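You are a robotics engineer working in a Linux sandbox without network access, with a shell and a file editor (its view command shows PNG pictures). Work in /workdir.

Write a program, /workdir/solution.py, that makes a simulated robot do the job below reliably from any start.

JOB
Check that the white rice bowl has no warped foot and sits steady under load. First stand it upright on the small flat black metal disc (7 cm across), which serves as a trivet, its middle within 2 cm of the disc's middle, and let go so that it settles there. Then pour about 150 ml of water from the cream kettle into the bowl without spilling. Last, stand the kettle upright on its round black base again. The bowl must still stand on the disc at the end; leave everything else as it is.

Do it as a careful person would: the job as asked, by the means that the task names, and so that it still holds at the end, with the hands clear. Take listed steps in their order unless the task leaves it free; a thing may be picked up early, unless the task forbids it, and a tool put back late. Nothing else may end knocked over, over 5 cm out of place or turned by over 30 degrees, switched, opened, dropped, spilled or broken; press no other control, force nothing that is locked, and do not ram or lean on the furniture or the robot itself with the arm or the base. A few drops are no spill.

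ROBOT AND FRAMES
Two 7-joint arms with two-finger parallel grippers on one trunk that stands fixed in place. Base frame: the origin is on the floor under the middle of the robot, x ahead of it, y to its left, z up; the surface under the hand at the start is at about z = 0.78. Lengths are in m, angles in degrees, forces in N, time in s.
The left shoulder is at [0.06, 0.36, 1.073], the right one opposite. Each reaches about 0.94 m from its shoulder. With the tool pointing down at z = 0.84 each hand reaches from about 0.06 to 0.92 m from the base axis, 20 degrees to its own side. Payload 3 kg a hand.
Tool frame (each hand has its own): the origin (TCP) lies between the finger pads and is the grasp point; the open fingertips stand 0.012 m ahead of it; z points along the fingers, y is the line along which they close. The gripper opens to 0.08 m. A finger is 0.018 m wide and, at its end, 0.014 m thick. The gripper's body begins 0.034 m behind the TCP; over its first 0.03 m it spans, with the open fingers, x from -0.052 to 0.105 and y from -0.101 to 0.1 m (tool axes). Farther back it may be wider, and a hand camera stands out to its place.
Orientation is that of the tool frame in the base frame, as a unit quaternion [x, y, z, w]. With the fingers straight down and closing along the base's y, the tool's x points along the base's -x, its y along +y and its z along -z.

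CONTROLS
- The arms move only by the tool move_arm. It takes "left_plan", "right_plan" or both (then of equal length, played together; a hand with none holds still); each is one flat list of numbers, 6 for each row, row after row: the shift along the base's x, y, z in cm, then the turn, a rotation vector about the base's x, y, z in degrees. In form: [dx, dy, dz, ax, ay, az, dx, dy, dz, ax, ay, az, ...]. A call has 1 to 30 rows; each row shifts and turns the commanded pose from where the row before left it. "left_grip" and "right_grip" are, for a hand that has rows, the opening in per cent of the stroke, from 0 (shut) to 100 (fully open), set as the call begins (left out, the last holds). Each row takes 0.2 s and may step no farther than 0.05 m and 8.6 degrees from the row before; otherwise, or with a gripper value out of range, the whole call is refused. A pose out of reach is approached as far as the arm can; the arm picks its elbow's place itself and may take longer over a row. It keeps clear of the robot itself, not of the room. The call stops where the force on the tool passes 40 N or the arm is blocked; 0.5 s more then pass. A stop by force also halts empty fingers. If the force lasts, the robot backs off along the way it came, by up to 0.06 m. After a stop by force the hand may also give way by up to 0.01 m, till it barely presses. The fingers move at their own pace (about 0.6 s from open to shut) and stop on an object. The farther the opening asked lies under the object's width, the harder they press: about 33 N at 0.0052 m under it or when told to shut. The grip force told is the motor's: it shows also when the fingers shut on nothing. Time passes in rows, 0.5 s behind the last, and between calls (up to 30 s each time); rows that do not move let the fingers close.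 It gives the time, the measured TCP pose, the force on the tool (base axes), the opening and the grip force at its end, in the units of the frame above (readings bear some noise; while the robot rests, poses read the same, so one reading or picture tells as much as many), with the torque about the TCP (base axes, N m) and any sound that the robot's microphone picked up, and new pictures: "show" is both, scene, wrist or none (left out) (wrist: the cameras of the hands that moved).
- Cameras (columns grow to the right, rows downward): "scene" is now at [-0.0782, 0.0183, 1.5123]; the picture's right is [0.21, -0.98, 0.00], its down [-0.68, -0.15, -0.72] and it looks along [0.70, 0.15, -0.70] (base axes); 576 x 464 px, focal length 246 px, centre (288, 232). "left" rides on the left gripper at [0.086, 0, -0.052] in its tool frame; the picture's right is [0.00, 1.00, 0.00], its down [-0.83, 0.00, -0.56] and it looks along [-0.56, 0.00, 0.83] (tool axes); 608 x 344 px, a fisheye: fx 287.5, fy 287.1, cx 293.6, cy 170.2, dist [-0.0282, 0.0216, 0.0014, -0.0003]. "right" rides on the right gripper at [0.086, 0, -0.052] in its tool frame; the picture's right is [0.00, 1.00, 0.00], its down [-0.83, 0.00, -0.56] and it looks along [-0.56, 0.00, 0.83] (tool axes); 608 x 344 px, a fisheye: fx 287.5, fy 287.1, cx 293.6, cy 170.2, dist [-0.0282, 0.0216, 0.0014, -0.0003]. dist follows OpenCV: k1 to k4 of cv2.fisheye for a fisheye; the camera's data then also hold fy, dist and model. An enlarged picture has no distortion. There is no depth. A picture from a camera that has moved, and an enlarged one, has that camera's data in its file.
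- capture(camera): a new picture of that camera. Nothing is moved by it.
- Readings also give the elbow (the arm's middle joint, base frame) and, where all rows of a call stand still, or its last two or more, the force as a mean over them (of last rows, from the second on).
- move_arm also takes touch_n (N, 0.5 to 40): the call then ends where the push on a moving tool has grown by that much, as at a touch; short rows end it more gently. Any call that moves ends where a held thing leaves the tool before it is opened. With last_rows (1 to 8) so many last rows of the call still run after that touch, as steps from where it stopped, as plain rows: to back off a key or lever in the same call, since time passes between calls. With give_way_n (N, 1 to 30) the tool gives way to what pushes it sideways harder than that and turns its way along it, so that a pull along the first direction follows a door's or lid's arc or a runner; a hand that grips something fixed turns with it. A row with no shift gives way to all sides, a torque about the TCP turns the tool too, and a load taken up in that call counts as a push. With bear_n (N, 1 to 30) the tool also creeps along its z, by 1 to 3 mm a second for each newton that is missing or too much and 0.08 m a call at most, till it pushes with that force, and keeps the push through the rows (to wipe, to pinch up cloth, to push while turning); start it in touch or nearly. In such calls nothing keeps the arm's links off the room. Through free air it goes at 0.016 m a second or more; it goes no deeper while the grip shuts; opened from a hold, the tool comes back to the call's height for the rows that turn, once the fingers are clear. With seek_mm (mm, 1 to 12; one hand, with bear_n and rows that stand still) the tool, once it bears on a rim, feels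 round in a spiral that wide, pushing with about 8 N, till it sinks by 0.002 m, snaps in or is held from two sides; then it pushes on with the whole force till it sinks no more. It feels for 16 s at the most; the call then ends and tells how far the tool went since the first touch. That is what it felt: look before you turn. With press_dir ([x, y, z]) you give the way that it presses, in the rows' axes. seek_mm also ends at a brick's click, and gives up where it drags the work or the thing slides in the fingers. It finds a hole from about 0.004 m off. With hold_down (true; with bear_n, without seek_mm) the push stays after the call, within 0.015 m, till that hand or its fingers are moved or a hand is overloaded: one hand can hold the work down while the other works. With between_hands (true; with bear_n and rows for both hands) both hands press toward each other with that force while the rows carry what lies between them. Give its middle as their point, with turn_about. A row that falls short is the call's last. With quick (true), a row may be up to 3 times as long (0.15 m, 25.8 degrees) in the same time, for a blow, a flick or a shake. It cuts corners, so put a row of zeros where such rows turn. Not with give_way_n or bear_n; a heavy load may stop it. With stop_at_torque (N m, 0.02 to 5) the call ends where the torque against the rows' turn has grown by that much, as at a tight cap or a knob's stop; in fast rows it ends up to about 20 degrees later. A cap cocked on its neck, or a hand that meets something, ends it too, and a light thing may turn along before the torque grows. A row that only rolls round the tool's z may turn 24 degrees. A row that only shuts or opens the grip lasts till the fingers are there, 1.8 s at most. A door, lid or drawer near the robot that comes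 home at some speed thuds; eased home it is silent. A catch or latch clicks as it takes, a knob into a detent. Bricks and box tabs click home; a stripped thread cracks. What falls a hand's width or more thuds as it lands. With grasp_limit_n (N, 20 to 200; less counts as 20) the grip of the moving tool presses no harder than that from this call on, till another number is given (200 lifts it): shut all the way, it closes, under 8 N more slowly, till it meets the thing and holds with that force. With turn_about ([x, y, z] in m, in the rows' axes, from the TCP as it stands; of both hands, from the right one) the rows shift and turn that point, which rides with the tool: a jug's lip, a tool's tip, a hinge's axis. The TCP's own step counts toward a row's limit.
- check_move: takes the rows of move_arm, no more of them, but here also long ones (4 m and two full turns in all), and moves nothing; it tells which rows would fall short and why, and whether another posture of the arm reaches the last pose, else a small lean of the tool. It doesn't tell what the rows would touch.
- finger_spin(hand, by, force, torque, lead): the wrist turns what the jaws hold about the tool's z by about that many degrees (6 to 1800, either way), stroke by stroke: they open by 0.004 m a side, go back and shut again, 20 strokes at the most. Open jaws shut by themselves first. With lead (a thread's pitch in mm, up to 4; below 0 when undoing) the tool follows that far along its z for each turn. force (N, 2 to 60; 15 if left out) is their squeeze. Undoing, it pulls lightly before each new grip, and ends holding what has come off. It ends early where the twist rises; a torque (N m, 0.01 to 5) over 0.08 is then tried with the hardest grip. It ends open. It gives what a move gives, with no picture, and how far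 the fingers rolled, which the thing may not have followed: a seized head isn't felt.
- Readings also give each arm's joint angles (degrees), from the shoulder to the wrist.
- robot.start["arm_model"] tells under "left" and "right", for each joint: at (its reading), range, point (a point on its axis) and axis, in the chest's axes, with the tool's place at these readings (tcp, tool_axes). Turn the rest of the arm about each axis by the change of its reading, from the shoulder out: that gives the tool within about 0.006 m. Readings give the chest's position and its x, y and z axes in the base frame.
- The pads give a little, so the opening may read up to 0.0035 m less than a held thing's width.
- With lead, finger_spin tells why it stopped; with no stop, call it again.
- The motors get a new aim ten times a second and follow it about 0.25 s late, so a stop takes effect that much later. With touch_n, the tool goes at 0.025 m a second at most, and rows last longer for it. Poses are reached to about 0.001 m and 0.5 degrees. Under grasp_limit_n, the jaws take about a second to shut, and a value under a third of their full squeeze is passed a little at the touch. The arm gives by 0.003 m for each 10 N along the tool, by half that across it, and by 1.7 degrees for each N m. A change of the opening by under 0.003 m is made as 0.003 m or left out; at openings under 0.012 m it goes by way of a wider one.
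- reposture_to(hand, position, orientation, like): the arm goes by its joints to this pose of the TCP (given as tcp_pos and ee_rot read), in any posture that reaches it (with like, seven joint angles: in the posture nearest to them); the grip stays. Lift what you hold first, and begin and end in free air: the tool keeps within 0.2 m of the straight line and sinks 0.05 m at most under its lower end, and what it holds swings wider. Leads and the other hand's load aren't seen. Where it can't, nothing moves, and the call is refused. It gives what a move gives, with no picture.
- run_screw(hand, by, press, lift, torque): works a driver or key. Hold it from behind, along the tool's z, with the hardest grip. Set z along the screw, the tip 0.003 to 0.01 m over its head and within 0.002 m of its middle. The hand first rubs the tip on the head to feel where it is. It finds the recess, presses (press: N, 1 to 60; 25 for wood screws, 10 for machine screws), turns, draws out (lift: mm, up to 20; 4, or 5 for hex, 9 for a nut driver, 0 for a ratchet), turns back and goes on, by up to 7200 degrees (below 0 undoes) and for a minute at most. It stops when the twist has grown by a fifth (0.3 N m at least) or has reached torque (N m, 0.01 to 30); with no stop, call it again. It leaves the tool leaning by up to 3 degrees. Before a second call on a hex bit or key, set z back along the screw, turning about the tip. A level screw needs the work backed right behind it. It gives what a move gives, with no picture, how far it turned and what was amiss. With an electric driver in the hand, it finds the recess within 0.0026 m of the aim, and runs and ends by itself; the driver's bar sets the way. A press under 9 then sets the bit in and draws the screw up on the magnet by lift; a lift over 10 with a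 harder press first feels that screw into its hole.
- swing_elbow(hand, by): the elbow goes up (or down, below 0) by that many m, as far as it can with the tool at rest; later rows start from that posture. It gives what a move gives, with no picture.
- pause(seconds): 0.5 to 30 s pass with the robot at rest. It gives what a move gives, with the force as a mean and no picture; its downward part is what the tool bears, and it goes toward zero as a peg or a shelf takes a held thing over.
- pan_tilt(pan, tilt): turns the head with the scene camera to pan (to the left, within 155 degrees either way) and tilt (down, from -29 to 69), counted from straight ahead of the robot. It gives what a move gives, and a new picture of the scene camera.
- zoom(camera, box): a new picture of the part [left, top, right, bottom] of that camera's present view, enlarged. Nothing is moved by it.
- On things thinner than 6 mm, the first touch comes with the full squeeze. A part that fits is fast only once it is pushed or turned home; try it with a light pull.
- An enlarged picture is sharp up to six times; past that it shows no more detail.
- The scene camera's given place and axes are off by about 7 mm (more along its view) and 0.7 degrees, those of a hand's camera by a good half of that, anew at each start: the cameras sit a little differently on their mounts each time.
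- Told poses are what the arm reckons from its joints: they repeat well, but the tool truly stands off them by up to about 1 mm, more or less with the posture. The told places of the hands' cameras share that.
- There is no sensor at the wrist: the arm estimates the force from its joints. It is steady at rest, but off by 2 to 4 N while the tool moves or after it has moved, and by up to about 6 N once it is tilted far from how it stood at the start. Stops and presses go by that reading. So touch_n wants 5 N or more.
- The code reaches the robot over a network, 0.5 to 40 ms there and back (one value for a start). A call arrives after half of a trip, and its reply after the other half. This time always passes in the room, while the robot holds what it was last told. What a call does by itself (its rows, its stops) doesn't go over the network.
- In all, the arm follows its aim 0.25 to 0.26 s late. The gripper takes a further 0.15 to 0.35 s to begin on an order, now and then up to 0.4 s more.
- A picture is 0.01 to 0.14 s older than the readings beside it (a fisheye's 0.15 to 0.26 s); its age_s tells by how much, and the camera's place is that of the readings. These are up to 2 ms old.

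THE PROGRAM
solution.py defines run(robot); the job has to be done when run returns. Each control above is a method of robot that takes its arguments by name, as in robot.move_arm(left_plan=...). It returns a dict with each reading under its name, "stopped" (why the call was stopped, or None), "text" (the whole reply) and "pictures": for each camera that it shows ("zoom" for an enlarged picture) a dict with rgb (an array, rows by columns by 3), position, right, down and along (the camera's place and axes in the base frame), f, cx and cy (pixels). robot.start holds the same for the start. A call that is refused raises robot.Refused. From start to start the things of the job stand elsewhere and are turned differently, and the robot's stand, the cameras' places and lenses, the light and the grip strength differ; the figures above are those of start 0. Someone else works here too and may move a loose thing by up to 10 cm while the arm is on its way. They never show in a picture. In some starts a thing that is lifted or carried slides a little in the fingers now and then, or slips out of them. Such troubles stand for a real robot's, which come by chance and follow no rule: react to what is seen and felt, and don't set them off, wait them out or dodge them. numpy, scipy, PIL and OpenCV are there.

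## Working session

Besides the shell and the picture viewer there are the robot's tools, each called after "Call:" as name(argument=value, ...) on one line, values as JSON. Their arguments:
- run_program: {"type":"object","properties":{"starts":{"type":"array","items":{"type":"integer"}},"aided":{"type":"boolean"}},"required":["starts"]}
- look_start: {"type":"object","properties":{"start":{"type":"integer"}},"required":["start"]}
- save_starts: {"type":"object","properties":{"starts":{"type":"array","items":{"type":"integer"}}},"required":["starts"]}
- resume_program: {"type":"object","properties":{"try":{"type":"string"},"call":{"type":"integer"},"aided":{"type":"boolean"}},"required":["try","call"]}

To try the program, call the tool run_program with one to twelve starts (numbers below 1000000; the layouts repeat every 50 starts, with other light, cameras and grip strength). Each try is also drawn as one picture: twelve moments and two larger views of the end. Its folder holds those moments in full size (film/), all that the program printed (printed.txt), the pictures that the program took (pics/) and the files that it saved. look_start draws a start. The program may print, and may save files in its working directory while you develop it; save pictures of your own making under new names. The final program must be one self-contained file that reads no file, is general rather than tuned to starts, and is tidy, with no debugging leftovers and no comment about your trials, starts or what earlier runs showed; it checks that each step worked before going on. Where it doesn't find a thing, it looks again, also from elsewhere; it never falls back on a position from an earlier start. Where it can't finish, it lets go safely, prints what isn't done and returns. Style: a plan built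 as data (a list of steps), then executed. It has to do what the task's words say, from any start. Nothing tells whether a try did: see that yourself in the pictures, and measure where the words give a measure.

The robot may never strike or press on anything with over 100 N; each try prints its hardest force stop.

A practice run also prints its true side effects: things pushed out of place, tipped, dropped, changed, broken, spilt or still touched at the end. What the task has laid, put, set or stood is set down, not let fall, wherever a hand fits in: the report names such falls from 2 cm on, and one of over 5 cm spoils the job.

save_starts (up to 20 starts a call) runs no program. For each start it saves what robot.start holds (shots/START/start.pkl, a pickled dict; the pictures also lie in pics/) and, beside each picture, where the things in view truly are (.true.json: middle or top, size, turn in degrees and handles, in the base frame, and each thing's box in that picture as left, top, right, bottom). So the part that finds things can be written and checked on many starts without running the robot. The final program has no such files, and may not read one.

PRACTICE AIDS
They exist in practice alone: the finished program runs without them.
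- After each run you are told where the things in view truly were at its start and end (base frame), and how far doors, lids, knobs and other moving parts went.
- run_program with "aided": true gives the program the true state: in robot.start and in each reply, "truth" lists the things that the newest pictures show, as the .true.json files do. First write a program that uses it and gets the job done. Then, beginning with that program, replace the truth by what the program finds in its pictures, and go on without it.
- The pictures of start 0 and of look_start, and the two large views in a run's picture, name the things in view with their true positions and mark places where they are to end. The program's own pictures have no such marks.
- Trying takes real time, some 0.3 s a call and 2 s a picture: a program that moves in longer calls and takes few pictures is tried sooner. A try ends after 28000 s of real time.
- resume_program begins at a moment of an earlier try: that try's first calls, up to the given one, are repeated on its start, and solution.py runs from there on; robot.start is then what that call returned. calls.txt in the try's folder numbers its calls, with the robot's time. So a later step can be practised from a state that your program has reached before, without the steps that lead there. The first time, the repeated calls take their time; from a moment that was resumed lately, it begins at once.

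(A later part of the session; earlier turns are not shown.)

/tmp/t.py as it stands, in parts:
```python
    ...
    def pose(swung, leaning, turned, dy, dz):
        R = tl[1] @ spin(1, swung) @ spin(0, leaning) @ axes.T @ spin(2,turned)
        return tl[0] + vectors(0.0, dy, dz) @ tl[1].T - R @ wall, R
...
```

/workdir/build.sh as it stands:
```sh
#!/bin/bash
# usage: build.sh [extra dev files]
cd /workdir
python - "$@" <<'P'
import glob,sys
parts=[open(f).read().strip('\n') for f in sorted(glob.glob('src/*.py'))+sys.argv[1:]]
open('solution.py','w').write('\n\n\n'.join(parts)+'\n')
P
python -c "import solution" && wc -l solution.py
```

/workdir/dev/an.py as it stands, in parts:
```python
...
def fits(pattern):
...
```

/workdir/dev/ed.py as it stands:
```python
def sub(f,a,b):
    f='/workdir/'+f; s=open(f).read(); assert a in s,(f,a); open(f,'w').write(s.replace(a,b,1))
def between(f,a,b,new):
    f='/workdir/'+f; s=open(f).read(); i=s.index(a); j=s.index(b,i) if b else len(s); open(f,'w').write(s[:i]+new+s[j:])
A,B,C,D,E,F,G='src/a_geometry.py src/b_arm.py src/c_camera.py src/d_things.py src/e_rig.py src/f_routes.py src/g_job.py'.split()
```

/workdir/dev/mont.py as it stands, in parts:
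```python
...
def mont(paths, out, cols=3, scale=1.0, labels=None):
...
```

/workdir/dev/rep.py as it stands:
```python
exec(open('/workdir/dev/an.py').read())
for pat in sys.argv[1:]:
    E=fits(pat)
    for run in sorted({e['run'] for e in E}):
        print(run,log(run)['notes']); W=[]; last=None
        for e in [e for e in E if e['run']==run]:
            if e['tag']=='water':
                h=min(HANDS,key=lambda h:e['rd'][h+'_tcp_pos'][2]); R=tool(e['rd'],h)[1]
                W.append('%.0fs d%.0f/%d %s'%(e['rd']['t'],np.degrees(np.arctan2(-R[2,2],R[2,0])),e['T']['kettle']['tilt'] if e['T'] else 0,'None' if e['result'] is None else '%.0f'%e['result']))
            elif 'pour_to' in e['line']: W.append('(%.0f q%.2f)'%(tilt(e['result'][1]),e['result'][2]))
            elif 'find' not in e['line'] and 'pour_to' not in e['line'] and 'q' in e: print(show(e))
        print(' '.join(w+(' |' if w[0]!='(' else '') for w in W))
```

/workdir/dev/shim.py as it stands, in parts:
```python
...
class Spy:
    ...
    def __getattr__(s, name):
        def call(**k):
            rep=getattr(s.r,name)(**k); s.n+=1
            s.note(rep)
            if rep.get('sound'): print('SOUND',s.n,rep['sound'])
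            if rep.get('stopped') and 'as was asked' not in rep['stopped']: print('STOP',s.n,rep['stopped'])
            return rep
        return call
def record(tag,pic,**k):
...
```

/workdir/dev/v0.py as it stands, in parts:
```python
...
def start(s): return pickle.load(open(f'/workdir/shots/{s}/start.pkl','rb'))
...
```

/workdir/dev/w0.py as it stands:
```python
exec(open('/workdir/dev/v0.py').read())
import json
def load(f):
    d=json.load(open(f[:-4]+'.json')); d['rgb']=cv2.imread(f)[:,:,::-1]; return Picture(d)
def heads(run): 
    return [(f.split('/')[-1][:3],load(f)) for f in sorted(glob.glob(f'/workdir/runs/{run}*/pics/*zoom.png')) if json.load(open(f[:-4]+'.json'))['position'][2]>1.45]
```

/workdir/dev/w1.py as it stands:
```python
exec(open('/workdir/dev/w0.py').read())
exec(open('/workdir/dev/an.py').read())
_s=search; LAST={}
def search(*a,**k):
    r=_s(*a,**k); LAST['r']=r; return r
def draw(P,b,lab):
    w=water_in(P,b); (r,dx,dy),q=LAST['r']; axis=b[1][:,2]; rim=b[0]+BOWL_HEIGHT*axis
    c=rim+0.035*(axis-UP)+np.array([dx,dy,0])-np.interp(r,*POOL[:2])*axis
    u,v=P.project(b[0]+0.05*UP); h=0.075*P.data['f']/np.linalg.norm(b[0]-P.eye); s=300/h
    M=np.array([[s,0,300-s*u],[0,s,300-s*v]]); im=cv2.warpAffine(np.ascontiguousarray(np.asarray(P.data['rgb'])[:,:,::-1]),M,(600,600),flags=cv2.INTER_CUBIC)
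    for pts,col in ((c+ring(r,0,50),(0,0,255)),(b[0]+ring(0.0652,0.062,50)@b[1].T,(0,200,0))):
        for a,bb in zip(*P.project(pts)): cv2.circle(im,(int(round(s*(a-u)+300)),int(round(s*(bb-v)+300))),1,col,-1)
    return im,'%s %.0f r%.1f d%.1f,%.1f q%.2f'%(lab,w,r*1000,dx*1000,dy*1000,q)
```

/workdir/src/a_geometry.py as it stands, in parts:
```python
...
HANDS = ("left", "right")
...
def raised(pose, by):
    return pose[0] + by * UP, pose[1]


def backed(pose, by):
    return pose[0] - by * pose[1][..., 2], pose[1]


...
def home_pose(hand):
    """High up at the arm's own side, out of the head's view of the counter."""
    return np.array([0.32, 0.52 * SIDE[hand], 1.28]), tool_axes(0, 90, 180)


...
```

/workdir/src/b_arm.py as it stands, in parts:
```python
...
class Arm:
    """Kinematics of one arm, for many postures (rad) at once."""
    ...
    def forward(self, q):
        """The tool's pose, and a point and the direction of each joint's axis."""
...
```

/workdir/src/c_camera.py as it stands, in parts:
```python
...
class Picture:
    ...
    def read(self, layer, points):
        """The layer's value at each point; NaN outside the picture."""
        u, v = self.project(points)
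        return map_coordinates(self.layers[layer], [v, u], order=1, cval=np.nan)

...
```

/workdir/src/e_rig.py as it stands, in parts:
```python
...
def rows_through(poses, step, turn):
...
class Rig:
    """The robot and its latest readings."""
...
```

Call:
run_program(starts=[100,101,102,104,105,106,107,108], aided=true)

```text
start 100: the program ran to its end; ended at 223 s after 136 calls; force stops 0; side effects: none; picture: runs/028_start100/film.png
truly, at the start (base frame, m): rice bowl middle [0.587, 0.112, 0.812], turned 122.0 degrees; burner cap middle [0.376, 0.333, 0.788], turned -163.0 degrees; kettle middle [0.79, -0.129, 0.894], turned -90.0 degrees; kettle lid middle [0.791, -0.101, 0.995], turned to -0.0 degrees (shut 0.0, open 82.0); kettle switch middle [0.693, -0.153, 0.818], turned to -0.0 degrees (shut 0.0, open 14.0); microwave power dial middle [0.59, 0.547, 0.974], turned to 180.0 degrees (shut 0.0, open 180.0); sponge middle [0.53, -0.3, 0.795]; microwave timer dial middle [0.59, 0.547, 0.877], turned to -0.0 degrees (shut 0.0, open 300.0); kettle base middle [0.79, -0.098, 0.791], turned -90.0 degrees; mug middle [0.713, 0.386, 0.828], turned -80.0 degrees; urn lid middle [0.691, -0.56, 1.187], turned -90.0 degrees; urn heat dial middle [0.582, -0.5, 0.831], turned to 180.0 degrees (shut 180.0, open 0.0); urn tap lever middle [0.535, -0.56, 0.953], turned to 0.0 degrees (shut 0.0, open 60.0)
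truly, at the end (base frame, m): rice bowl middle [0.377, 0.339, 0.828], turned 162.0 degrees; burner cap middle [0.376, 0.333, 0.788], turned -163.0 degrees; kettle middle [0.756, -0.104, 0.894], turned -170.0 degrees; urn lid middle [0.691, -0.56, 1.187], turned -90.0 degrees; urn tap lever middle [0.535, -0.56, 0.953], turned to 0.0 degrees (shut 0.0, open 60.0); microwave power dial middle [0.59, 0.547, 0.974], turned to 180.0 degrees (shut 0.0, open 180.0)
truly, parts that move: kettle lid turns from 0 (shut) to 82 (open) degrees: -0 at the start, -0 to 0.2 on the way, -0 at the end; kettle switch turns from 0 (shut) to 14 (open) degrees: -0 at the start, -0 to -0 on the way, 0 at the end; microwave power dial turns from 0 (shut) to 180 (open) degrees: 180 at the start, 180 to 180 on the way, 180 at the end; microwave timer dial turns from 0 (shut) to 300 (open) degrees: -0 at the start, -0 to -0 on the way, -0 at the end; urn heat dial turns from 180 (shut) to 0 (open) degrees: 180 at the start, 180 to 180 on the way, 180 at the end; urn tap lever turns from 0 (shut) to 60 (open) degrees: 0 at the start, 0 to 0 on the way, 0 at the end; lunch box lid turns from 0 (shut) to 105 (open) degrees: -0 at the start, -0 to -0 on the way, -0 at the end; tea table left drawer slides from 0 (shut) to 320 (open) mm: -0 at the start, -0 to -0 on the way, -0 at the end
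Done: the bowl stands on the disc with about 150 ml, the kettle on its base.
end t 222.9 calls 136

start 101: the program ran to its end; ended at 263 s after 161 calls; force stops 0; side effects: none; picture: runs/028_start101/film.png
truly, at the start (base frame, m): rice bowl middle [0.636, 0.241, 0.812], turned 76.0 degrees; burner cap middle [0.333, 0.413, 0.788], turned 39.0 degrees; kettle middle [0.79, -0.113, 0.894], turned -90.0 degrees; microwave power dial middle [0.59, 0.547, 0.974], turned to 180.0 degrees (shut 0.0, open 180.0); kettle lid middle [0.791, -0.085, 0.995], turned to -0.0 degrees (shut 0.0, open 82.0); microwave timer dial middle [0.59, 0.547, 0.877], turned to -0.0 degrees (shut 0.0, open 300.0); kettle switch middle [0.693, -0.137, 0.818], turned to -0.0 degrees (shut 0.0, open 14.0); mug middle [0.713, 0.402, 0.828], turned -80.0 degrees; sponge middle [0.53, -0.3, 0.795]
truly, at the end (base frame, m): rice bowl middle [0.329, 0.409, 0.828], turned 99.0 degrees; burner cap middle [0.333, 0.413, 0.788], turned 39.0 degrees; kettle middle [0.758, -0.088, 0.894], turned -172.0 degrees; urn lid middle [0.691, -0.56, 1.187], turned -90.0 degrees; urn tap lever middle [0.535, -0.56, 0.953], turned to 0.0 degrees (shut 0.0, open 60.0); microwave power dial middle [0.59, 0.547, 0.974], turned to 180.0 degrees (shut 0.0, open 180.0)
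truly, parts that move: microwave power dial turns from 0 (shut) to 180 (open) degrees: 180 at the start, 180 to 180 on the way, 180 at the end; kettle lid turns from 0 (shut) to 82 (open) degrees: -0 at the start, -0 to 0.7 on the way, -0 at the end; microwave timer dial turns from 0 (shut) to 300 (open) degrees: -0 at the start, -0 to -0 on the way, -0 at the end; kettle switch turns from 0 (shut) to 14 (open) degrees: -0 at the start, -0 to -0 on the way, 0 at the end; urn tap lever turns from 0 (shut) to 60 (open) degrees: 0 at the start, 0 to 0 on the way, 0 at the end; lunch box lid turns from 0 (shut) to 105 (open) degrees: -0 at the start, -0 to -0 on the way, -0 at the end; tea table left drawer slides from 0 (shut) to 320 (open) mm: -0 at the start, -0 to -0 on the way, -0 at the end; urn heat dial turns from 180 (shut) to 0 (open) degrees: 180 at the start, 180 to 180 on the way, 180 at the end
Done: the bowl stands on the disc with about 190 ml, the kettle on its base.
end t 262.6 calls 161

start 102: the program ran to its end; ended at 237 s after 143 calls; force stops 0; side effects: none; picture: runs/028_start102/film.png
truly, at the start (base frame, m): rice bowl middle [0.607, 0.169, 0.812], turned 109.0 degrees; burner cap middle [0.371, 0.134, 0.788], turned 27.0 degrees; kettle middle [0.708, -0.123, 0.894], turned -90.0 degrees; kettle lid middle [0.709, -0.095, 0.995], turned to -0.0 degrees (shut 0.0, open 82.0); urn lid middle [0.691, -0.51, 1.187], turned -90.0 degrees; mug middle [0.631, 0.392, 0.828], turned -80.0 degrees; microwave power dial middle [0.59, 0.597, 0.974], turned to 180.0 degrees (shut 0.0, open 180.0); urn tap lever middle [0.535, -0.51, 0.953], turned to 0.0 degrees (shut 0.0, open 60.0); kettle switch middle [0.611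, -0.147, 0.818], turned to -0.0 degrees (shut 0.0, open 14.0); sponge middle [0.53, -0.25, 0.795]; mug middle [0.764, 0.267, 0.828], turned -103.0 degrees; mug middle [0.769, 0.141, 0.828], turned -86.0 degrees; mug middle [0.767, 0.391, 0.828], turned -92.0 degrees; urn heat dial middle [0.582, -0.45, 0.831], turned to 180.0 degrees (shut 180.0, open 0.0); microwave timer dial middle [0.59, 0.597, 0.877], turned to -0.0 degrees (shut 0.0, open 300.0); kettle base middle [0.708, -0.092, 0.791], turned -90.0 degrees
truly, at the end (base frame, m): rice bowl middle [0.372, 0.131, 0.828], turned 134.0 degrees; burner cap middle [0.371, 0.134, 0.788], turned 27.0 degrees; kettle middle [0.676, -0.084, 0.894], turned 166.0 degrees; urn lid middle [0.691, -0.51, 1.187], turned -90.0 degrees; urn tap lever middle [0.535, -0.51, 0.953], turned to 0.0 degrees (shut 0.0, open 60.0); microwave power dial middle [0.59, 0.597, 0.974], turned to 180.0 degrees (shut 0.0, open 180.0)
truly, parts that move: kettle lid turns from 0 (shut) to 82 (open) degrees: -0 at the start, -0 to 0.2 on the way, -0 at the end; microwave power dial turns from 0 (shut) to 180 (open) degrees: 180 at the start, 180 to 180 on the way, 180 at the end; urn tap lever turns from 0 (shut) to 60 (open) degrees: 0 at the start, 0 to 0 on the way, 0 at the end; kettle switch turns from 0 (shut) to 14 (open) degrees: -0 at the start, -0 to -0 on the way, 0 at the end; urn heat dial turns from 180 (shut) to 0 (open) degrees: 180 at the start, 180 to 180 on the way, 180 at the end; microwave timer dial turns from 0 (shut) to 300 (open) degrees: -0 at the start, -0 to -0 on the way, -0 at the end
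Done: the bowl stands on the disc with about 156 ml, the kettle on its base.
end t 237.0 calls 143

start 104: the program ran to its end; ended at 236 s after 138 calls; force stops 0; side effects: none; picture: runs/028_start104/film.png
truly, at the start (base frame, m): rice bowl middle [0.555, 0.112, 0.812], turned 132.0 degrees; burner cap middle [0.379, -0.144, 0.788], turned -19.0 degrees; kettle middle [0.79, -0.369, 0.894], turned -90.0 degrees; urn lid middle [0.691, -0.61, 1.187], turned -90.0 degrees; urn tap lever middle [0.535, -0.61, 0.953], turned to 0.0 degrees (shut 0.0, open 60.0); mug middle [0.713, 0.146, 0.828], turned -80.0 degrees; kettle lid middle [0.791, -0.341, 0.995], turned to -0.0 degrees (shut 0.0, open 82.0); urn heat dial middle [0.582, -0.55, 0.831], turned to 180.0 degrees (shut 180.0, open 0.0); sponge middle [0.53, -0.35, 0.795]; kettle switch middle [0.693, -0.393, 0.818], turned to -0.0 degrees (shut 0.0, open 14.0); microwave power dial middle [0.59, 0.497, 0.974], turned to 180.0 degrees (shut 0.0, open 180.0); mug middle [0.849, 0.145, 0.828], turned -92.0 degrees; urn middle [0.665, -0.61, 0.975], turned -90.0 degrees; mug middle [0.846, 0.021, 0.828], turned -103.0 degrees; microwave timer dial middle [0.59, 0.497, 0.877], turned to -0.0 degrees (shut 0.0, open 300.0); mug middle [0.851, -0.105, 0.828], turned -86.0 degrees
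truly, at the end (base frame, m): rice bowl middle [0.374, -0.14, 0.828], turned 94.0 degrees; burner cap middle [0.379, -0.144, 0.788], turned -19.0 degrees; kettle middle [0.766, -0.317, 0.894], turned 145.0 degrees; urn lid middle [0.691, -0.61, 1.187], turned -90.0 degrees; urn tap lever middle [0.535, -0.61, 0.953], turned to 0.0 degrees (shut 0.0, open 60.0); microwave power dial middle [0.59, 0.497, 0.974], turned to 180.0 degrees (shut 0.0, open 180.0)
truly, parts that move: urn tap lever turns from 0 (shut) to 60 (open) degrees: 0 at the start, 0 to 0 on the way, 0 at the end; kettle lid turns from 0 (shut) to 82 (open) degrees: -0 at the start, -0 to 0.3 on the way, -0 at the end; urn heat dial turns from 180 (shut) to 0 (open) degrees: 180 at the start, 180 to 180 on the way, 180 at the end; kettle switch turns from 0 (shut) to 14 (open) degrees: -0 at the start, -0 to -0 on the way, 0 at the end; microwave power dial turns from 0 (shut) to 180 (open) degrees: 180 at the start, 180 to 180 on the way, 180 at the end; microwave timer dial turns from 0 (shut) to 300 (open) degrees: -0 at the start, -0 to -0 on the way, -0 at the end; tea table right drawer slides from 0 (shut) to 320 (open) mm: 0 at the start, 0 to 0 on the way, 0 at the end
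Done: the bowl stands on the disc with about 155 ml, the kettle on its base.
end t 235.6 calls 138

start 105: the program ran to its end; ended at 127 s after 64 calls; force stops 0; side effects: none; picture: runs/028_start105/film.png
truly, at the start (base frame, m): rice bowl middle [0.612, 0.222, 0.812], turned 79.0 degrees; burner cap middle [0.433, 0.04, 0.788], turned -162.0 degrees; kettle middle [0.84, -0.279, 0.894], turned -90.0 degrees; mug middle [0.763, 0.236, 0.828], turned -80.0 degrees; sponge middle [0.58, -0.3, 0.795]; kettle lid middle [0.841, -0.251, 0.995], turned to -0.0 degrees (shut 0.0, open 82.0); microwave power dial middle [0.64, 0.547, 0.974], turned to 180.0 degrees (shut 0.0, open 180.0); kettle switch middle [0.743, -0.303, 0.818], turned to -0.0 degrees (shut 0.0, open 14.0); microwave timer dial middle [0.64, 0.547, 0.877], turned to -0.0 degrees (shut 0.0, open 300.0); mug middle [0.899, 0.235, 0.828], turned -92.0 degrees; urn tap lever middle [0.585, -0.56, 0.953], turned to 0.0 degrees (shut 0.0, open 60.0); mug middle [0.896, 0.111, 0.828], turned -103.0 degrees; urn heat dial middle [0.632, -0.5, 0.831], turned to 180.0 degrees (shut 180.0, open 0.0); kettle base middle [0.84, -0.248, 0.791], turned -90.0 degrees
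truly, at the end (base frame, m): rice bowl middle [0.427, 0.044, 0.828], turned 42.0 degrees; burner cap middle [0.433, 0.04, 0.788], turned -162.0 degrees; kettle middle [0.813, -0.232, 0.894], turned 143.0 degrees; kettle lid middle [0.835, -0.25, 0.995], turned to -0.0 degrees (shut 0.0, open 82.0); urn lid middle [0.741, -0.56, 1.187], turned -90.0 degrees; kettle switch middle [0.852, -0.141, 0.818], turned to 0.0 degrees (shut 0.0, open 14.0); kettle base middle [0.84, -0.248, 0.791], turned -90.0 degrees; microwave power dial middle [0.64, 0.547, 0.974], turned to 180.0 degrees (shut 0.0, open 180.0); mug middle [0.901, -0.015, 0.828], turned -86.0 degrees
truly, parts that move: kettle lid turns from 0 (shut) to 82 (open) degrees: -0 at the start, -0 to -0 on the way, -0 at the end; microwave power dial turns from 0 (shut) to 180 (open) degrees: 180 at the start, 180 to 180 on the way, 180 at the end; kettle switch turns from 0 (shut) to 14 (open) degrees: -0 at the start, -0 to -0 on the way, 0 at the end; microwave timer dial turns from 0 (shut) to 300 (open) degrees: -0 at the start, -0 to -0 on the way, -0 at the end; urn tap lever turns from 0 (shut) to 60 (open) degrees: 0 at the start, 0 to 0 on the way, 0 at the end; urn heat dial turns from 180 (shut) to 0 (open) degrees: 180 at the start, 180 to 180 on the way, 180 at the end; lunch box lid turns from 0 (shut) to 105 (open) degrees: -0 at the start, -0 to -0 on the way, -0 at the end
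Could not turn the kettle's handle toward a hand: the right hand fell short of its aim.
Could not take the hand back: the right hand fell short of its aim.
Not done: turn the kettle's handle toward a hand
end t 127.0 calls 64

start 106: the program ran to its end; ended at 246 s after 146 calls; force stops 0; side effects: none; picture: runs/028_start106/film.png
truly, at the start (base frame, m): rice bowl middle [0.541, 0.239, 0.812], turned 63.0 degrees; burner cap middle [0.371, 0.037, 0.788], turned 174.0 degrees; kettle middle [0.79, -0.23, 0.894], turned -90.0 degrees; kettle lid middle [0.791, -0.202, 0.995], turned to -0.0 degrees (shut 0.0, open 82.0); urn lid middle [0.691, -0.56, 1.187], turned -90.0 degrees; microwave power dial middle [0.59, 0.547, 0.974], turned to 180.0 degrees (shut 0.0, open 180.0); urn tap lever middle [0.535, -0.56, 0.953], turned to 0.0 degrees (shut 0.0, open 60.0); sponge middle [0.53, -0.3, 0.795]; kettle switch middle [0.693, -0.254, 0.818], turned to -0.0 degrees (shut 0.0, open 14.0); mug middle [0.713, 0.285, 0.828], turned -80.0 degrees; microwave timer dial middle [0.59, 0.547, 0.877], turned to -0.0 degrees (shut 0.0, open 300.0); urn heat dial middle [0.582, -0.5, 0.831], turned to 180.0 degrees (shut 180.0, open 0.0)
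truly, at the end (base frame, m): rice bowl middle [0.374, 0.035, 0.828], turned 38.0 degrees; burner cap middle [0.371, 0.037, 0.788], turned 174.0 degrees; kettle middle [0.77, -0.171, 0.894], turned 130.0 degrees; urn lid middle [0.691, -0.56, 1.187], turned -90.0 degrees; urn tap lever middle [0.535, -0.56, 0.953], turned to 0.0 degrees (shut 0.0, open 60.0); microwave power dial middle [0.59, 0.547, 0.974], turned to 180.0 degrees (shut 0.0, open 180.0)
truly, parts that move: kettle lid turns from 0 (shut) to 82 (open) degrees: -0 at the start, -0 to 0.4 on the way, -0 at the end; microwave power dial turns from 0 (shut) to 180 (open) degrees: 180 at the start, 180 to 180 on the way, 180 at the end; urn tap lever turns from 0 (shut) to 60 (open) degrees: 0 at the start, 0 to 0 on the way, 0 at the end; kettle switch turns from 0 (shut) to 14 (open) degrees: -0 at the start, -0 to -0 on the way, 0 at the end; microwave timer dial turns from 0 (shut) to 300 (open) degrees: -0 at the start, -0 to -0 on the way, -0 at the end; urn heat dial turns from 180 (shut) to 0 (open) degrees: 180 at the start, 180 to 180 on the way, 180 at the end
Done: the bowl stands on the disc with about 148 ml, the kettle on its base.
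end t 245.2 calls 146

start 107: the program ran to its end; ended at 247 s after 136 calls; force stops 0; side effects: none; picture: runs/028_start107/film.png
truly, at the start (base frame, m): rice bowl middle [0.734, -0.045, 0.812], turned 4.0 degrees; burner cap middle [0.495, 0.332, 0.788], turned -13.0 degrees; kettle middle [0.84, -0.267, 0.894], turned -90.0 degrees; kettle lid middle [0.841, -0.239, 0.995], turned to -0.0 degrees (shut 0.0, open 82.0); urn lid middle [0.741, -0.56, 1.187], turned -90.0 degrees; urn tap lever middle [0.585, -0.56, 0.953], turned to 0.0 degrees (shut 0.0, open 60.0); sponge middle [0.58, -0.3, 0.795]; microwave power dial middle [0.64, 0.547, 0.974], turned to 180.0 degrees (shut 0.0, open 180.0); kettle switch middle [0.743, -0.291, 0.818], turned to -0.0 degrees (shut 0.0, open 14.0); mug middle [0.763, 0.248, 0.828], turned -80.0 degrees; urn heat dial middle [0.632, -0.5, 0.831], turned to 180.0 degrees (shut 180.0, open 0.0); microwave timer dial middle [0.64, 0.547, 0.877], turned to -0.0 degrees (shut 0.0, open 300.0); urn middle [0.715, -0.56, 0.975], turned -90.0 degrees; kettle base middle [0.84, -0.236, 0.791], turned -90.0 degrees
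truly, at the end (base frame, m): rice bowl middle [0.497, 0.332, 0.828], turned 78.0 degrees; burner cap middle [0.495, 0.332, 0.788], turned -13.0 degrees; kettle middle [0.81, -0.222, 0.894], turned 155.0 degrees; urn tap lever middle [0.585, -0.56, 0.953], turned to 0.0 degrees (shut 0.0, open 60.0); urn lid middle [0.741, -0.56, 1.187], turned -90.0 degrees; microwave power dial middle [0.64, 0.547, 0.974], turned to 180.0 degrees (shut 0.0, open 180.0)
truly, parts that move: kettle lid turns from 0 (shut) to 82 (open) degrees: -0 at the start, -0 to 0.9 on the way, -0 at the end; urn tap lever turns from 0 (shut) to 60 (open) degrees: 0 at the start, 0 to 0 on the way, 0 at the end; microwave power dial turns from 0 (shut) to 180 (open) degrees: 180 at the start, 180 to 180 on the way, 180 at the end; kettle switch turns from 0 (shut) to 14 (open) degrees: -0 at the start, -0 to -0 on the way, 0 at the end; urn heat dial turns from 180 (shut) to 0 (open) degrees: 180 at the start, 180 to 180 on the way, 180 at the end; microwave timer dial turns from 0 (shut) to 300 (open) degrees: -0 at the start, -0 to -0 on the way, -0 at the end; lunch box lid turns from 0 (shut) to 105 (open) degrees: -0 at the start, -0 to -0 on the way, -0 at the end; tea table left drawer slides from 0 (shut) to 320 (open) mm: -0 at the start, -0 to -0 on the way, -0 at the end
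Done: the bowl stands on the disc with about 160 ml, the kettle on its base.
end t 246.5 calls 136

start 108: the program ran to its end; ended at 232 s after 145 calls; force stops 0; side effects: none; picture: runs/028_start108/film.png
truly, at the start (base frame, m): rice bowl middle [0.652, 0.328, 0.812], turned -163.0 degrees; burner cap middle [0.403, 0.279, 0.788], turned 114.0 degrees; kettle middle [0.88, -0.223, 0.894], turned -90.0 degrees; microwave power dial middle [0.59, 0.497, 0.974], turned to 180.0 degrees (shut 0.0, open 180.0); microwave timer dial middle [0.59, 0.497, 0.877], turned to -0.0 degrees (shut 0.0, open 300.0); kettle lid middle [0.881, -0.195, 0.995], turned to -0.0 degrees (shut 0.0, open 82.0); sponge middle [0.53, -0.35, 0.795]; kettle switch middle [0.783, -0.247, 0.818], turned to -0.0 degrees (shut 0.0, open 14.0); lunch box lid middle [0.427, 0.67, 0.847], turned to -0.0 degrees (shut 0.0, open 105.0); mug middle [0.803, 0.292, 0.828], turned -80.0 degrees; lunch box middle [0.43, 0.67, 0.801], turned -85.0 degrees; microwave door middle [0.618, 0.726, 0.921], turned to 0.0 degrees (shut 0.0, open 100.0); kettle base middle [0.88, -0.192, 0.791], turned -90.0 degrees
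truly, at the end (base frame, m): rice bowl middle [0.396, 0.276, 0.828], turned -119.0 degrees; burner cap middle [0.403, 0.279, 0.788], turned 114.0 degrees; kettle middle [0.848, -0.189, 0.894], turned 173.0 degrees; urn lid middle [0.691, -0.61, 1.187], turned -90.0 degrees; urn tap lever middle [0.535, -0.61, 0.953], turned to 0.0 degrees (shut 0.0, open 60.0); microwave power dial middle [0.59, 0.497, 0.974], turned to 180.0 degrees (shut 0.0, open 180.0)
truly, parts that move: microwave power dial turns from 0 (shut) to 180 (open) degrees: 180 at the start, 180 to 180 on the way, 180 at the end; microwave timer dial turns from 0 (shut) to 300 (open) degrees: -0 at the start, -0 to -0 on the way, -0 at the end; kettle lid turns from 0 (shut) to 82 (open) degrees: -0 at the start, -0 to 1.3 on the way, -0 at the end; kettle switch turns from 0 (shut) to 14 (open) degrees: -0 at the start, -0 to -0 on the way, 0 at the end; lunch box lid turns from 0 (shut) to 105 (open) degrees: -0 at the start, -0 to -0 on the way, -0 at the end; microwave door turns from 0 (shut) to 100 (open) degrees: 0 at the start, 0 to 0 on the way, 0 at the end; urn tap lever turns from 0 (shut) to 60 (open) degrees: 0 at the start, 0 to 0 on the way, 0 at the end; tea table left drawer slides from 0 (shut) to 320 (open) mm: -0 at the start, -0 to -0 on the way, -0 at the end
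Done: the bowl stands on the disc with about 183 ml, the kettle on its base.
end t 231.4 calls 145
```

```bash
cd /workdir; export OMP_NUM_THREADS=1; python dev/s2.py 028
```

```text
028_start100 bowl 6mm/5° kettle 3mm/0° z0.894 onset d88/79 98,119,127,134 d91 => 150 | b:r k:l-0 t:r-94 kq0.45
028_start101 bowl 6mm/3° kettle 2mm/0° z0.894 onset d81/76 124,125,127,159 d96 => 190 | b:r k:l3 t:l-92 t:r-15 kq0.25
028_start102 bowl 3mm/5° kettle 2mm/0° z0.894 onset d85/77 113,117,125,139 d91 => 156 | b:l k:l-12 t:r-108 kq0.38
028_start104 bowl 6mm/3° kettle 3mm/0° z0.894 onset d85/77 111,119,121,132 d92 => 155 | b:l k:r-42 t:r-139 kq0.23
    028 104 33 pour/tip                 kettle H n3 q0.34 err   -3   -7    6   tilt 51.1/50 yaw -1.8
    028 104 74 return_kettle            base   z n3 q0.26 err  -28   12    0   tilt  0.0/0
    028 104 75 lower_kettle/kettle_foot kettle H n6 q0.46 err   -0   -3   22   tilt  9.4/4 yaw -0.4
028_start105 bowl 7mm/5° kettle 0mm/0° z0.894  | b:l k:l-50 t:r-146
028_start106 bowl 4mm/3° kettle 4mm/0° z0.894 onset d84/77 62,78,86,120 d97 => 148 | b:l k:l-50 t:r-148 kq0.25
    028 106 30 lift_kettle/kettle_foot  kettle H n6 q0.49 err    0   -4   10   tilt  5.0/1 yaw 0.0
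028_start107 bowl 2mm/3° kettle 1mm/0° z0.894 onset d85/78 80,90,113,129 d91 => 160 | b:l k:l-25 t:r-121 kq0.38
028_start108 bowl 8mm/2° kettle 1mm/0° z0.894 onset d80/77 110,111,119,138 d95 => 183 | b:l k:l-6 t:r-101 kq0.26
    028 108 11 place_bowl/over_disc     bowl   H n4 q0.24 err    5    3   -4   tilt  5.5/2
    028 108 12 place_bowl/over_disc     bowl   H n4 q0.24 err    5    2   -3   tilt  1.9/4
    028 108 85 lower_kettle/kettle_foot kettle H n6 q0.55 err    2   -1    9   tilt  3.0/0 yaw 0.0
```

```bash
cd /workdir; export OMP_NUM_THREADS=1; for s in 100 101 102 104 106 107 108; do python dev/rep.py 028_start$s | tail -1 | sed 's/.* 0 | //' | sed 's/ q0\.[0-9]*//g' | cut -c1-900; echo; done; python dev/rep.py 028_start105 | head -1;  python dev/rep.py 028_start105 | tail -5; tail -22 runs/028_start105/calls.txt | tr '\n' ';'
```

```text
(81) 171s d88/79 30 | 172s d88/79 48 | (82) 173s d89/80 59 | 174s d89/80 75 | (82) 175s d90/81 82 | (84) 176s d91/82 98 | 177s d91/82 119 | 179s d91/82 127 | 180s d91/82 134 | 183s d85/76 150 |

(77) 201s d81/76 37 | 202s d81/76 61 | 203s d81/76 71 | (77) 204s d82/76 78 | (75) 205s d83/77 85 | (76) 206s d85/75 86 | (76) 208s d87/77 92 | (79) 209s d88/75 95 | (76) 210s d90/78 100 | (81) 212s d91/75 107 | (80) 213s d92/76 125 | 214s d92/76 124 | (81) 215s d93/77 125 | (83) 216s d95/79 127 | (84) 218s d96/80 159 | 222s d90/74 190 |

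(79) 179s d85/77 30 | 180s d85/77 38 | (79) 181s d86/78 45 | (80) 182s d87/78 52 | (82) 184s d89/80 72 | 185s d89/80 80 | (83) 186s d90/81 92 | 187s d90/81 113 | 188s d90/81 117 | (84) 189s d91/82 125 | 190s d91/82 139 | 194s d82/73 156 |

(81) 180s d85/77 21 | (83) 182s d88/79 34 | (85) 183s d91/82 67 | 184s d91/82 84 | 185s d91/82 101 | 186s d91/82 111 | 187s d91/82 119 | 188s d91/82 121 | (88) 189s d92/83 132 | 192s d85/76 155 |

(77) 188s d84/77 32 | 189s d84/76 45 | (78) 190s d85/75 50 | (80) 191s d86/73 54 | (74) 192s d88/78 55 | (80) 194s d91/75 62 | (80) 195s d93/77 78 | (82) 196s d95/79 86 | (84) 198s d97/81 120 | 201s d88/73 148 |

(80) 188s d85/78 49 | 190s d85/78 58 | (81) 190s d86/79 67 | (79) 191s d88/79 80 | (81) 193s d89/80 90 | (83) 194s d91/82 113 | 195s d91/82 129 | 199s d80/71 160 |

(76) 173s d80/77 30 | 174s d80/76 46 | (77) 175s d82/76 55 | (77) 176s d83/76 65 | (76) 177s d85/77 68 | (79) 178s d87/74 72 | (76) 180s d89/78 74 | (79) 181s d92/75 83 | (79) 182s d93/77 96 | 183s d93/77 108 | 184s d93/77 110 | (80) 185s d94/78 111 | (81) 186s d95/79 119 | 188s d95/79 138 | 192s d78/74 183 |

028_start105 [(0, 'clear_view', 0.0), (2, 'survey', 7.6), (6, 'pick_bowl', 8.7), (10, 'bowl_route', 'left', [90.0, -67.53, -99.91, 0.13]), (17, 'place_bowl', 27.4), (29, 'survey', 48.6), (32, 'turn_kettle', 50.0), (35, 'kettle_route', 'left', [-50.0, 0.3, 0.29, 1.26, -84.55, 39.28, 0.56, 0.45, 1.29, -63.2, -53.6]), (37, 'twist_route', 'right', [-145.81, -17.04, 76.28])]
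028 105 15 survey/bowl_stands       bowl   z n5 q0.62 err    9    4   -9   tilt  5.0/5
028 105 22 turn_kettle              bowl   z n5 q0.62 err    7    4   -7   tilt  4.6/5
028 105 23 tle/twist/look_at_kettle kettle H n2 q0.62 err   -1   -1    0   tilt  0.0/0 yaw -1.1
028 105 24 tle/twist/look_at_kettle kettle H n2 q0.58 err   -1    0    0   tilt  0.0/0 yaw -1.1

43 76.7 s move_arm;44 79.4 s move_arm;45 82.3 s move_arm;46 85.1 s move_arm;47 87.2 s move_arm;48 88.2 s move_arm;49 91.0 s move_arm;50 93.7 s move_arm;51 96.4 s move_arm;52 98.6 s move_arm;53 99.6 s move_arm;54 102.7 s move_arm;55 105.6 s move_arm;56 108.4 s move_arm;57 110.5 s move_arm;58 111.6 s move_arm;59 114.3 s move_arm;60 117.2 s move_arm;61 120.0 s move_arm;62 122.0 s move_arm;63 124.4 s move_arm;64 127.0 s move_arm;
```

View /workdir/runs/028_start105/film.png

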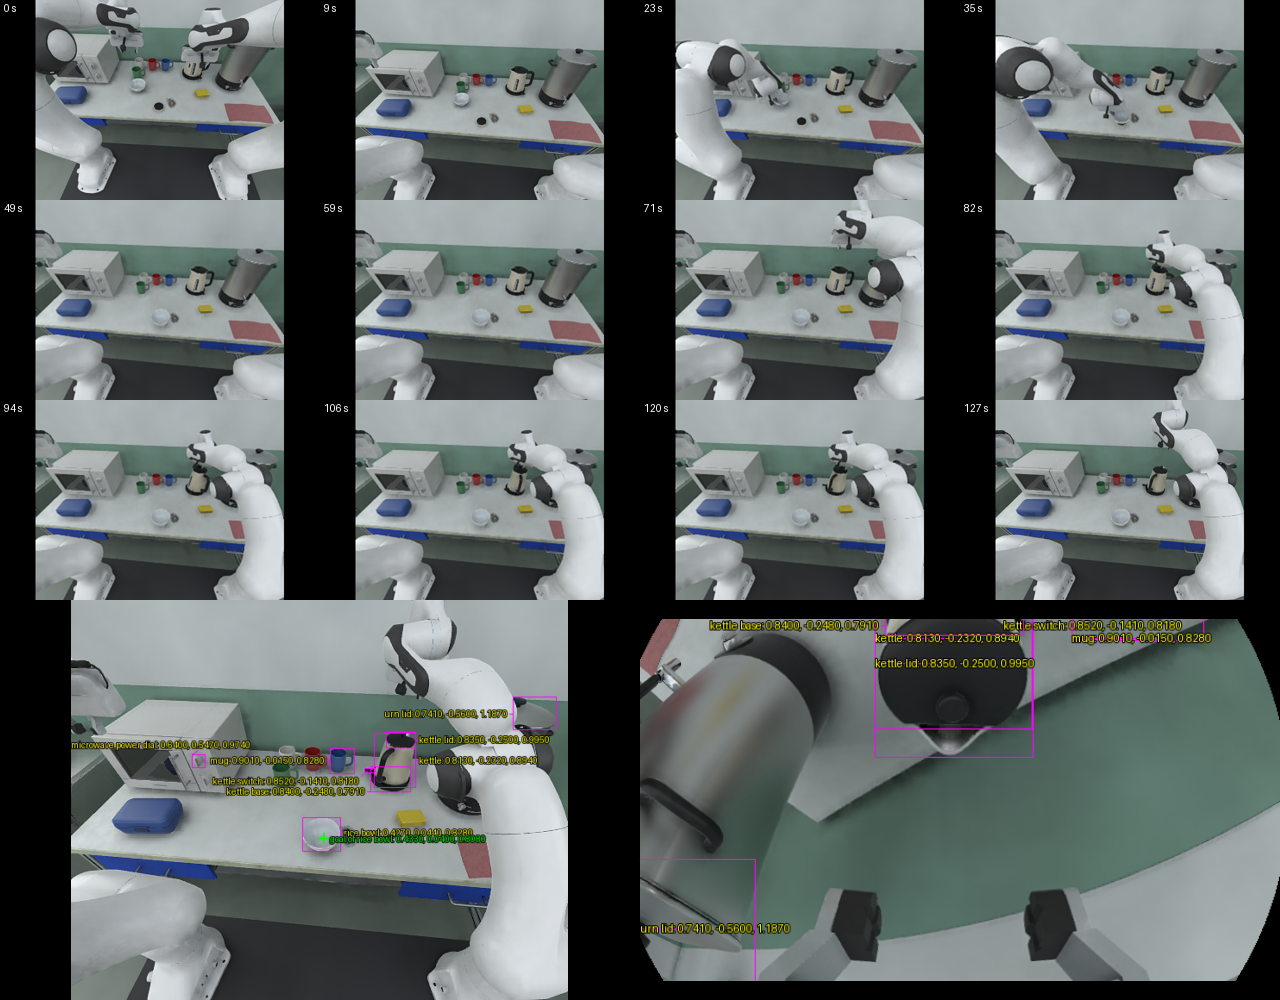

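```bash
cd /workdir; cat > /tmp/p.py <<'P'
exec(open('dev/ed.py').read())
sub('dev/shim.py',"            return rep\n","            if name=='move_arm' and 'out of reach' in rep['text']: print('SHORT',s.n,[l[:200] for l in rep['text'].split('\\n') if 'out of reach' in l],[rep[h+'_joint angles'] for h in HANDS if h+'_plan' in k])\n            return rep\n")
P
python /tmp/p.py
cat > dev/x5.py <<'P'
def run(robot):
    rig=Rig.__new__(Rig); rig.robot=robot; rig.readings=robot.start; h='right'
    print(robot.start['right_joint angles'],robot.start['right_elbow'],rig.pose(h)[0])
    p=rig.pose(h); poses=[backed(p,0.05),raised(backed(p,0.12),0.06),home_pose(h)]
    rows=rows_through((p,*poses),0.03,6); print(len(rows))
    print(robot.check_move(right_plan=np.ravel(rows[:30]).tolist())['text'])
    r=robot.move_arm(right_plan=np.ravel(rows[:30]).tolist())
    print([l for l in r['text'].split('\n') if not l.startswith(('left','chest','head'))], r['stopped'])
P
./build.sh dev/x5.py; export OMP_NUM_THREADS=1; python - <<'P'
exec(open('/workdir/dev/an.py').read())
for e in fits('028_start105')[-2:]: print(e['rd']['right_joint angles'],e['rd']['right_elbow'],e['rd']['right_tcp_pos'])
print(log('028_start105')['start']['arm_model']['right']['range'])
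P
```

```text
1175 solution.py
[19.2, 29.2, -11.9, 63.6, 4.2, 74.2, 7.8] [0.278, -0.3019, 1.3089] [0.7925, -0.2219, 1.196]
[19.1, 37.3, -14.0, 69.6, 7.4, 60.6, 4.4] [0.3079, -0.2951, 1.276] [0.8301, -0.236, 1.0684]
[[-164.0, 164.0], [-99.0, 99.0], [-164.0, 164.0], [6.0, 174.0], [-164.0, 164.0], [-33.0, 179.0], [-209.0, 119.0]]
```

Call:
resume_program(try="028_start105", call=62)

```text
start 105: the program ran to its end; ended at 123 s after 2 calls; force stops 0; side effects: none; picture: runs/029_start105/film.png
truly, at the start (base frame, m): rice bowl middle [0.612, 0.222, 0.812], turned 79.0 degrees; burner cap middle [0.433, 0.04, 0.788], turned -162.0 degrees; kettle middle [0.84, -0.279, 0.894], turned -90.0 degrees; mug middle [0.763, 0.236, 0.828], turned -80.0 degrees; sponge middle [0.58, -0.3, 0.795]; kettle lid middle [0.841, -0.251, 0.995], turned to -0.0 degrees (shut 0.0, open 82.0); microwave power dial middle [0.64, 0.547, 0.974], turned to 180.0 degrees (shut 0.0, open 180.0); kettle switch middle [0.743, -0.303, 0.818], turned to -0.0 degrees (shut 0.0, open 14.0); microwave timer dial middle [0.64, 0.547, 0.877], turned to -0.0 degrees (shut 0.0, open 300.0); mug middle [0.899, 0.235, 0.828], turned -92.0 degrees; urn tap lever middle [0.585, -0.56, 0.953], turned to 0.0 degrees (shut 0.0, open 60.0); mug middle [0.896, 0.111, 0.828], turned -103.0 degrees; urn heat dial middle [0.632, -0.5, 0.831], turned to 180.0 degrees (shut 180.0, open 0.0); kettle base middle [0.84, -0.248, 0.791], turned -90.0 degrees
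truly, at the end (base frame, m): rice bowl middle [0.427, 0.044, 0.828], turned 42.0 degrees; burner cap middle [0.433, 0.04, 0.788], turned -162.0 degrees; kettle middle [0.813, -0.232, 0.894], turned 143.0 degrees; kettle lid middle [0.835, -0.25, 0.995], turned to -0.0 degrees (shut 0.0, open 82.0); urn lid middle [0.741, -0.56, 1.187], turned -90.0 degrees; kettle switch middle [0.852, -0.141, 0.818], turned to 0.0 degrees (shut 0.0, open 14.0); kettle base middle [0.84, -0.248, 0.791], turned -90.0 degrees; microwave power dial middle [0.64, 0.547, 0.974], turned to 180.0 degrees (shut 0.0, open 180.0); mug middle [0.901, -0.015, 0.828], turned -86.0 degrees
truly, parts that move: kettle lid turns from 0 (shut) to 82 (open) degrees: -0 at the start, -0 to -0 on the way, -0 at the end; microwave power dial turns from 0 (shut) to 180 (open) degrees: 180 at the start, 180 to 180 on the way, 180 at the end; kettle switch turns from 0 (shut) to 14 (open) degrees: -0 at the start, -0 to -0 on the way, 0 at the end; microwave timer dial turns from 0 (shut) to 300 (open) degrees: -0 at the start, -0 to -0 on the way, -0 at the end; urn tap lever turns from 0 (shut) to 60 (open) degrees: 0 at the start, 0 to 0 on the way, 0 at the end; urn heat dial turns from 180 (shut) to 0 (open) degrees: 180 at the start, 180 to 180 on the way, 180 at the end; lunch box lid turns from 0 (shut) to 105 (open) degrees: -0 at the start, -0 to -0 on the way, -0 at the end
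[17.8, 51.1, -21.2, 27.4, 7.3, 92.6, 41.9] [0.3488, -0.2991, 1.2109] [ 0.8258 -0.2431  1.1886]
27
right hand would fall short: row 1, 2, 3, 4, 5, 6, 7 (row 1: the arm is stretched; short by 0.018 m and 0.0 degrees; another posture of the arm reaches the last pose)
['t: 122.8', 'right_tcp_pos: [0.8219, -0.2419, 1.1944]', 'right_ee_rot: [0.301, 0.946, -0.037, 0.113]', 'right_ft_force: [1.1, 1.1, 0.4]', 'right_wrist_torque: [0.02, 0.2, -0.01]', 'right_opening: 0.0478', 'right_gripper_force: 0.0', 'right_joint angles: [18.1, 50.3, -21.3, 28.0, 7.2, 93.1, 41.9]', 'right_elbow: [0.3471, -0.298, 1.216]', 'right hand out of reach, approached as far as the arm can: row 1 (row 1: the arm is stretched; short by 0.018 m and 0.0 degrees)', "right joints allow a turn about the tool's z of: [80.0, -250.0]"] None
```

```bash
cd /workdir; export OMP_NUM_THREADS=1; cat > /tmp/t.py <<'P'
exec(open('/workdir/dev/w1.py').read())
a=Arm(start(0),'right'); P=a.points; print(np.linalg.norm(P[3]-P[1]),np.linalg.norm(P[5]-P[3]),P[1],P[0])
q=np.radians([[18,50,-21,e,7,93,42] for e in (20,24,27,30,40,50,60)]); print(np.linalg.norm(a.forward(q)[2][:,5]-P[1],axis=1))
ims=[];labs=[]
for s in (101,108,102):
    W=[e for e in fits('028_start%d'%s) if e['tag']=='water']
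    for e in [W[-5],W[-3],W[-2],W[-1]]:
        im,l=draw(e['P'],e['guess'],'%d %.0fs'%(s,e['rd']['t'])); ims.append(cv2.resize(im,(450,450),interpolation=cv2.INTER_AREA)); labs.append(l)
mont(ims,'/tmp/m.png',4,labels=labs)
P
python /tmp/t.py
```

```text
0.3265589227076793 0.3927459866122123 [ 0.0602 -0.3599  1.0733] [ 0.0602 -0.3599  1.0733]
[0.7181 0.7191 0.7193 0.719  0.7146 0.7047 0.6895]
```

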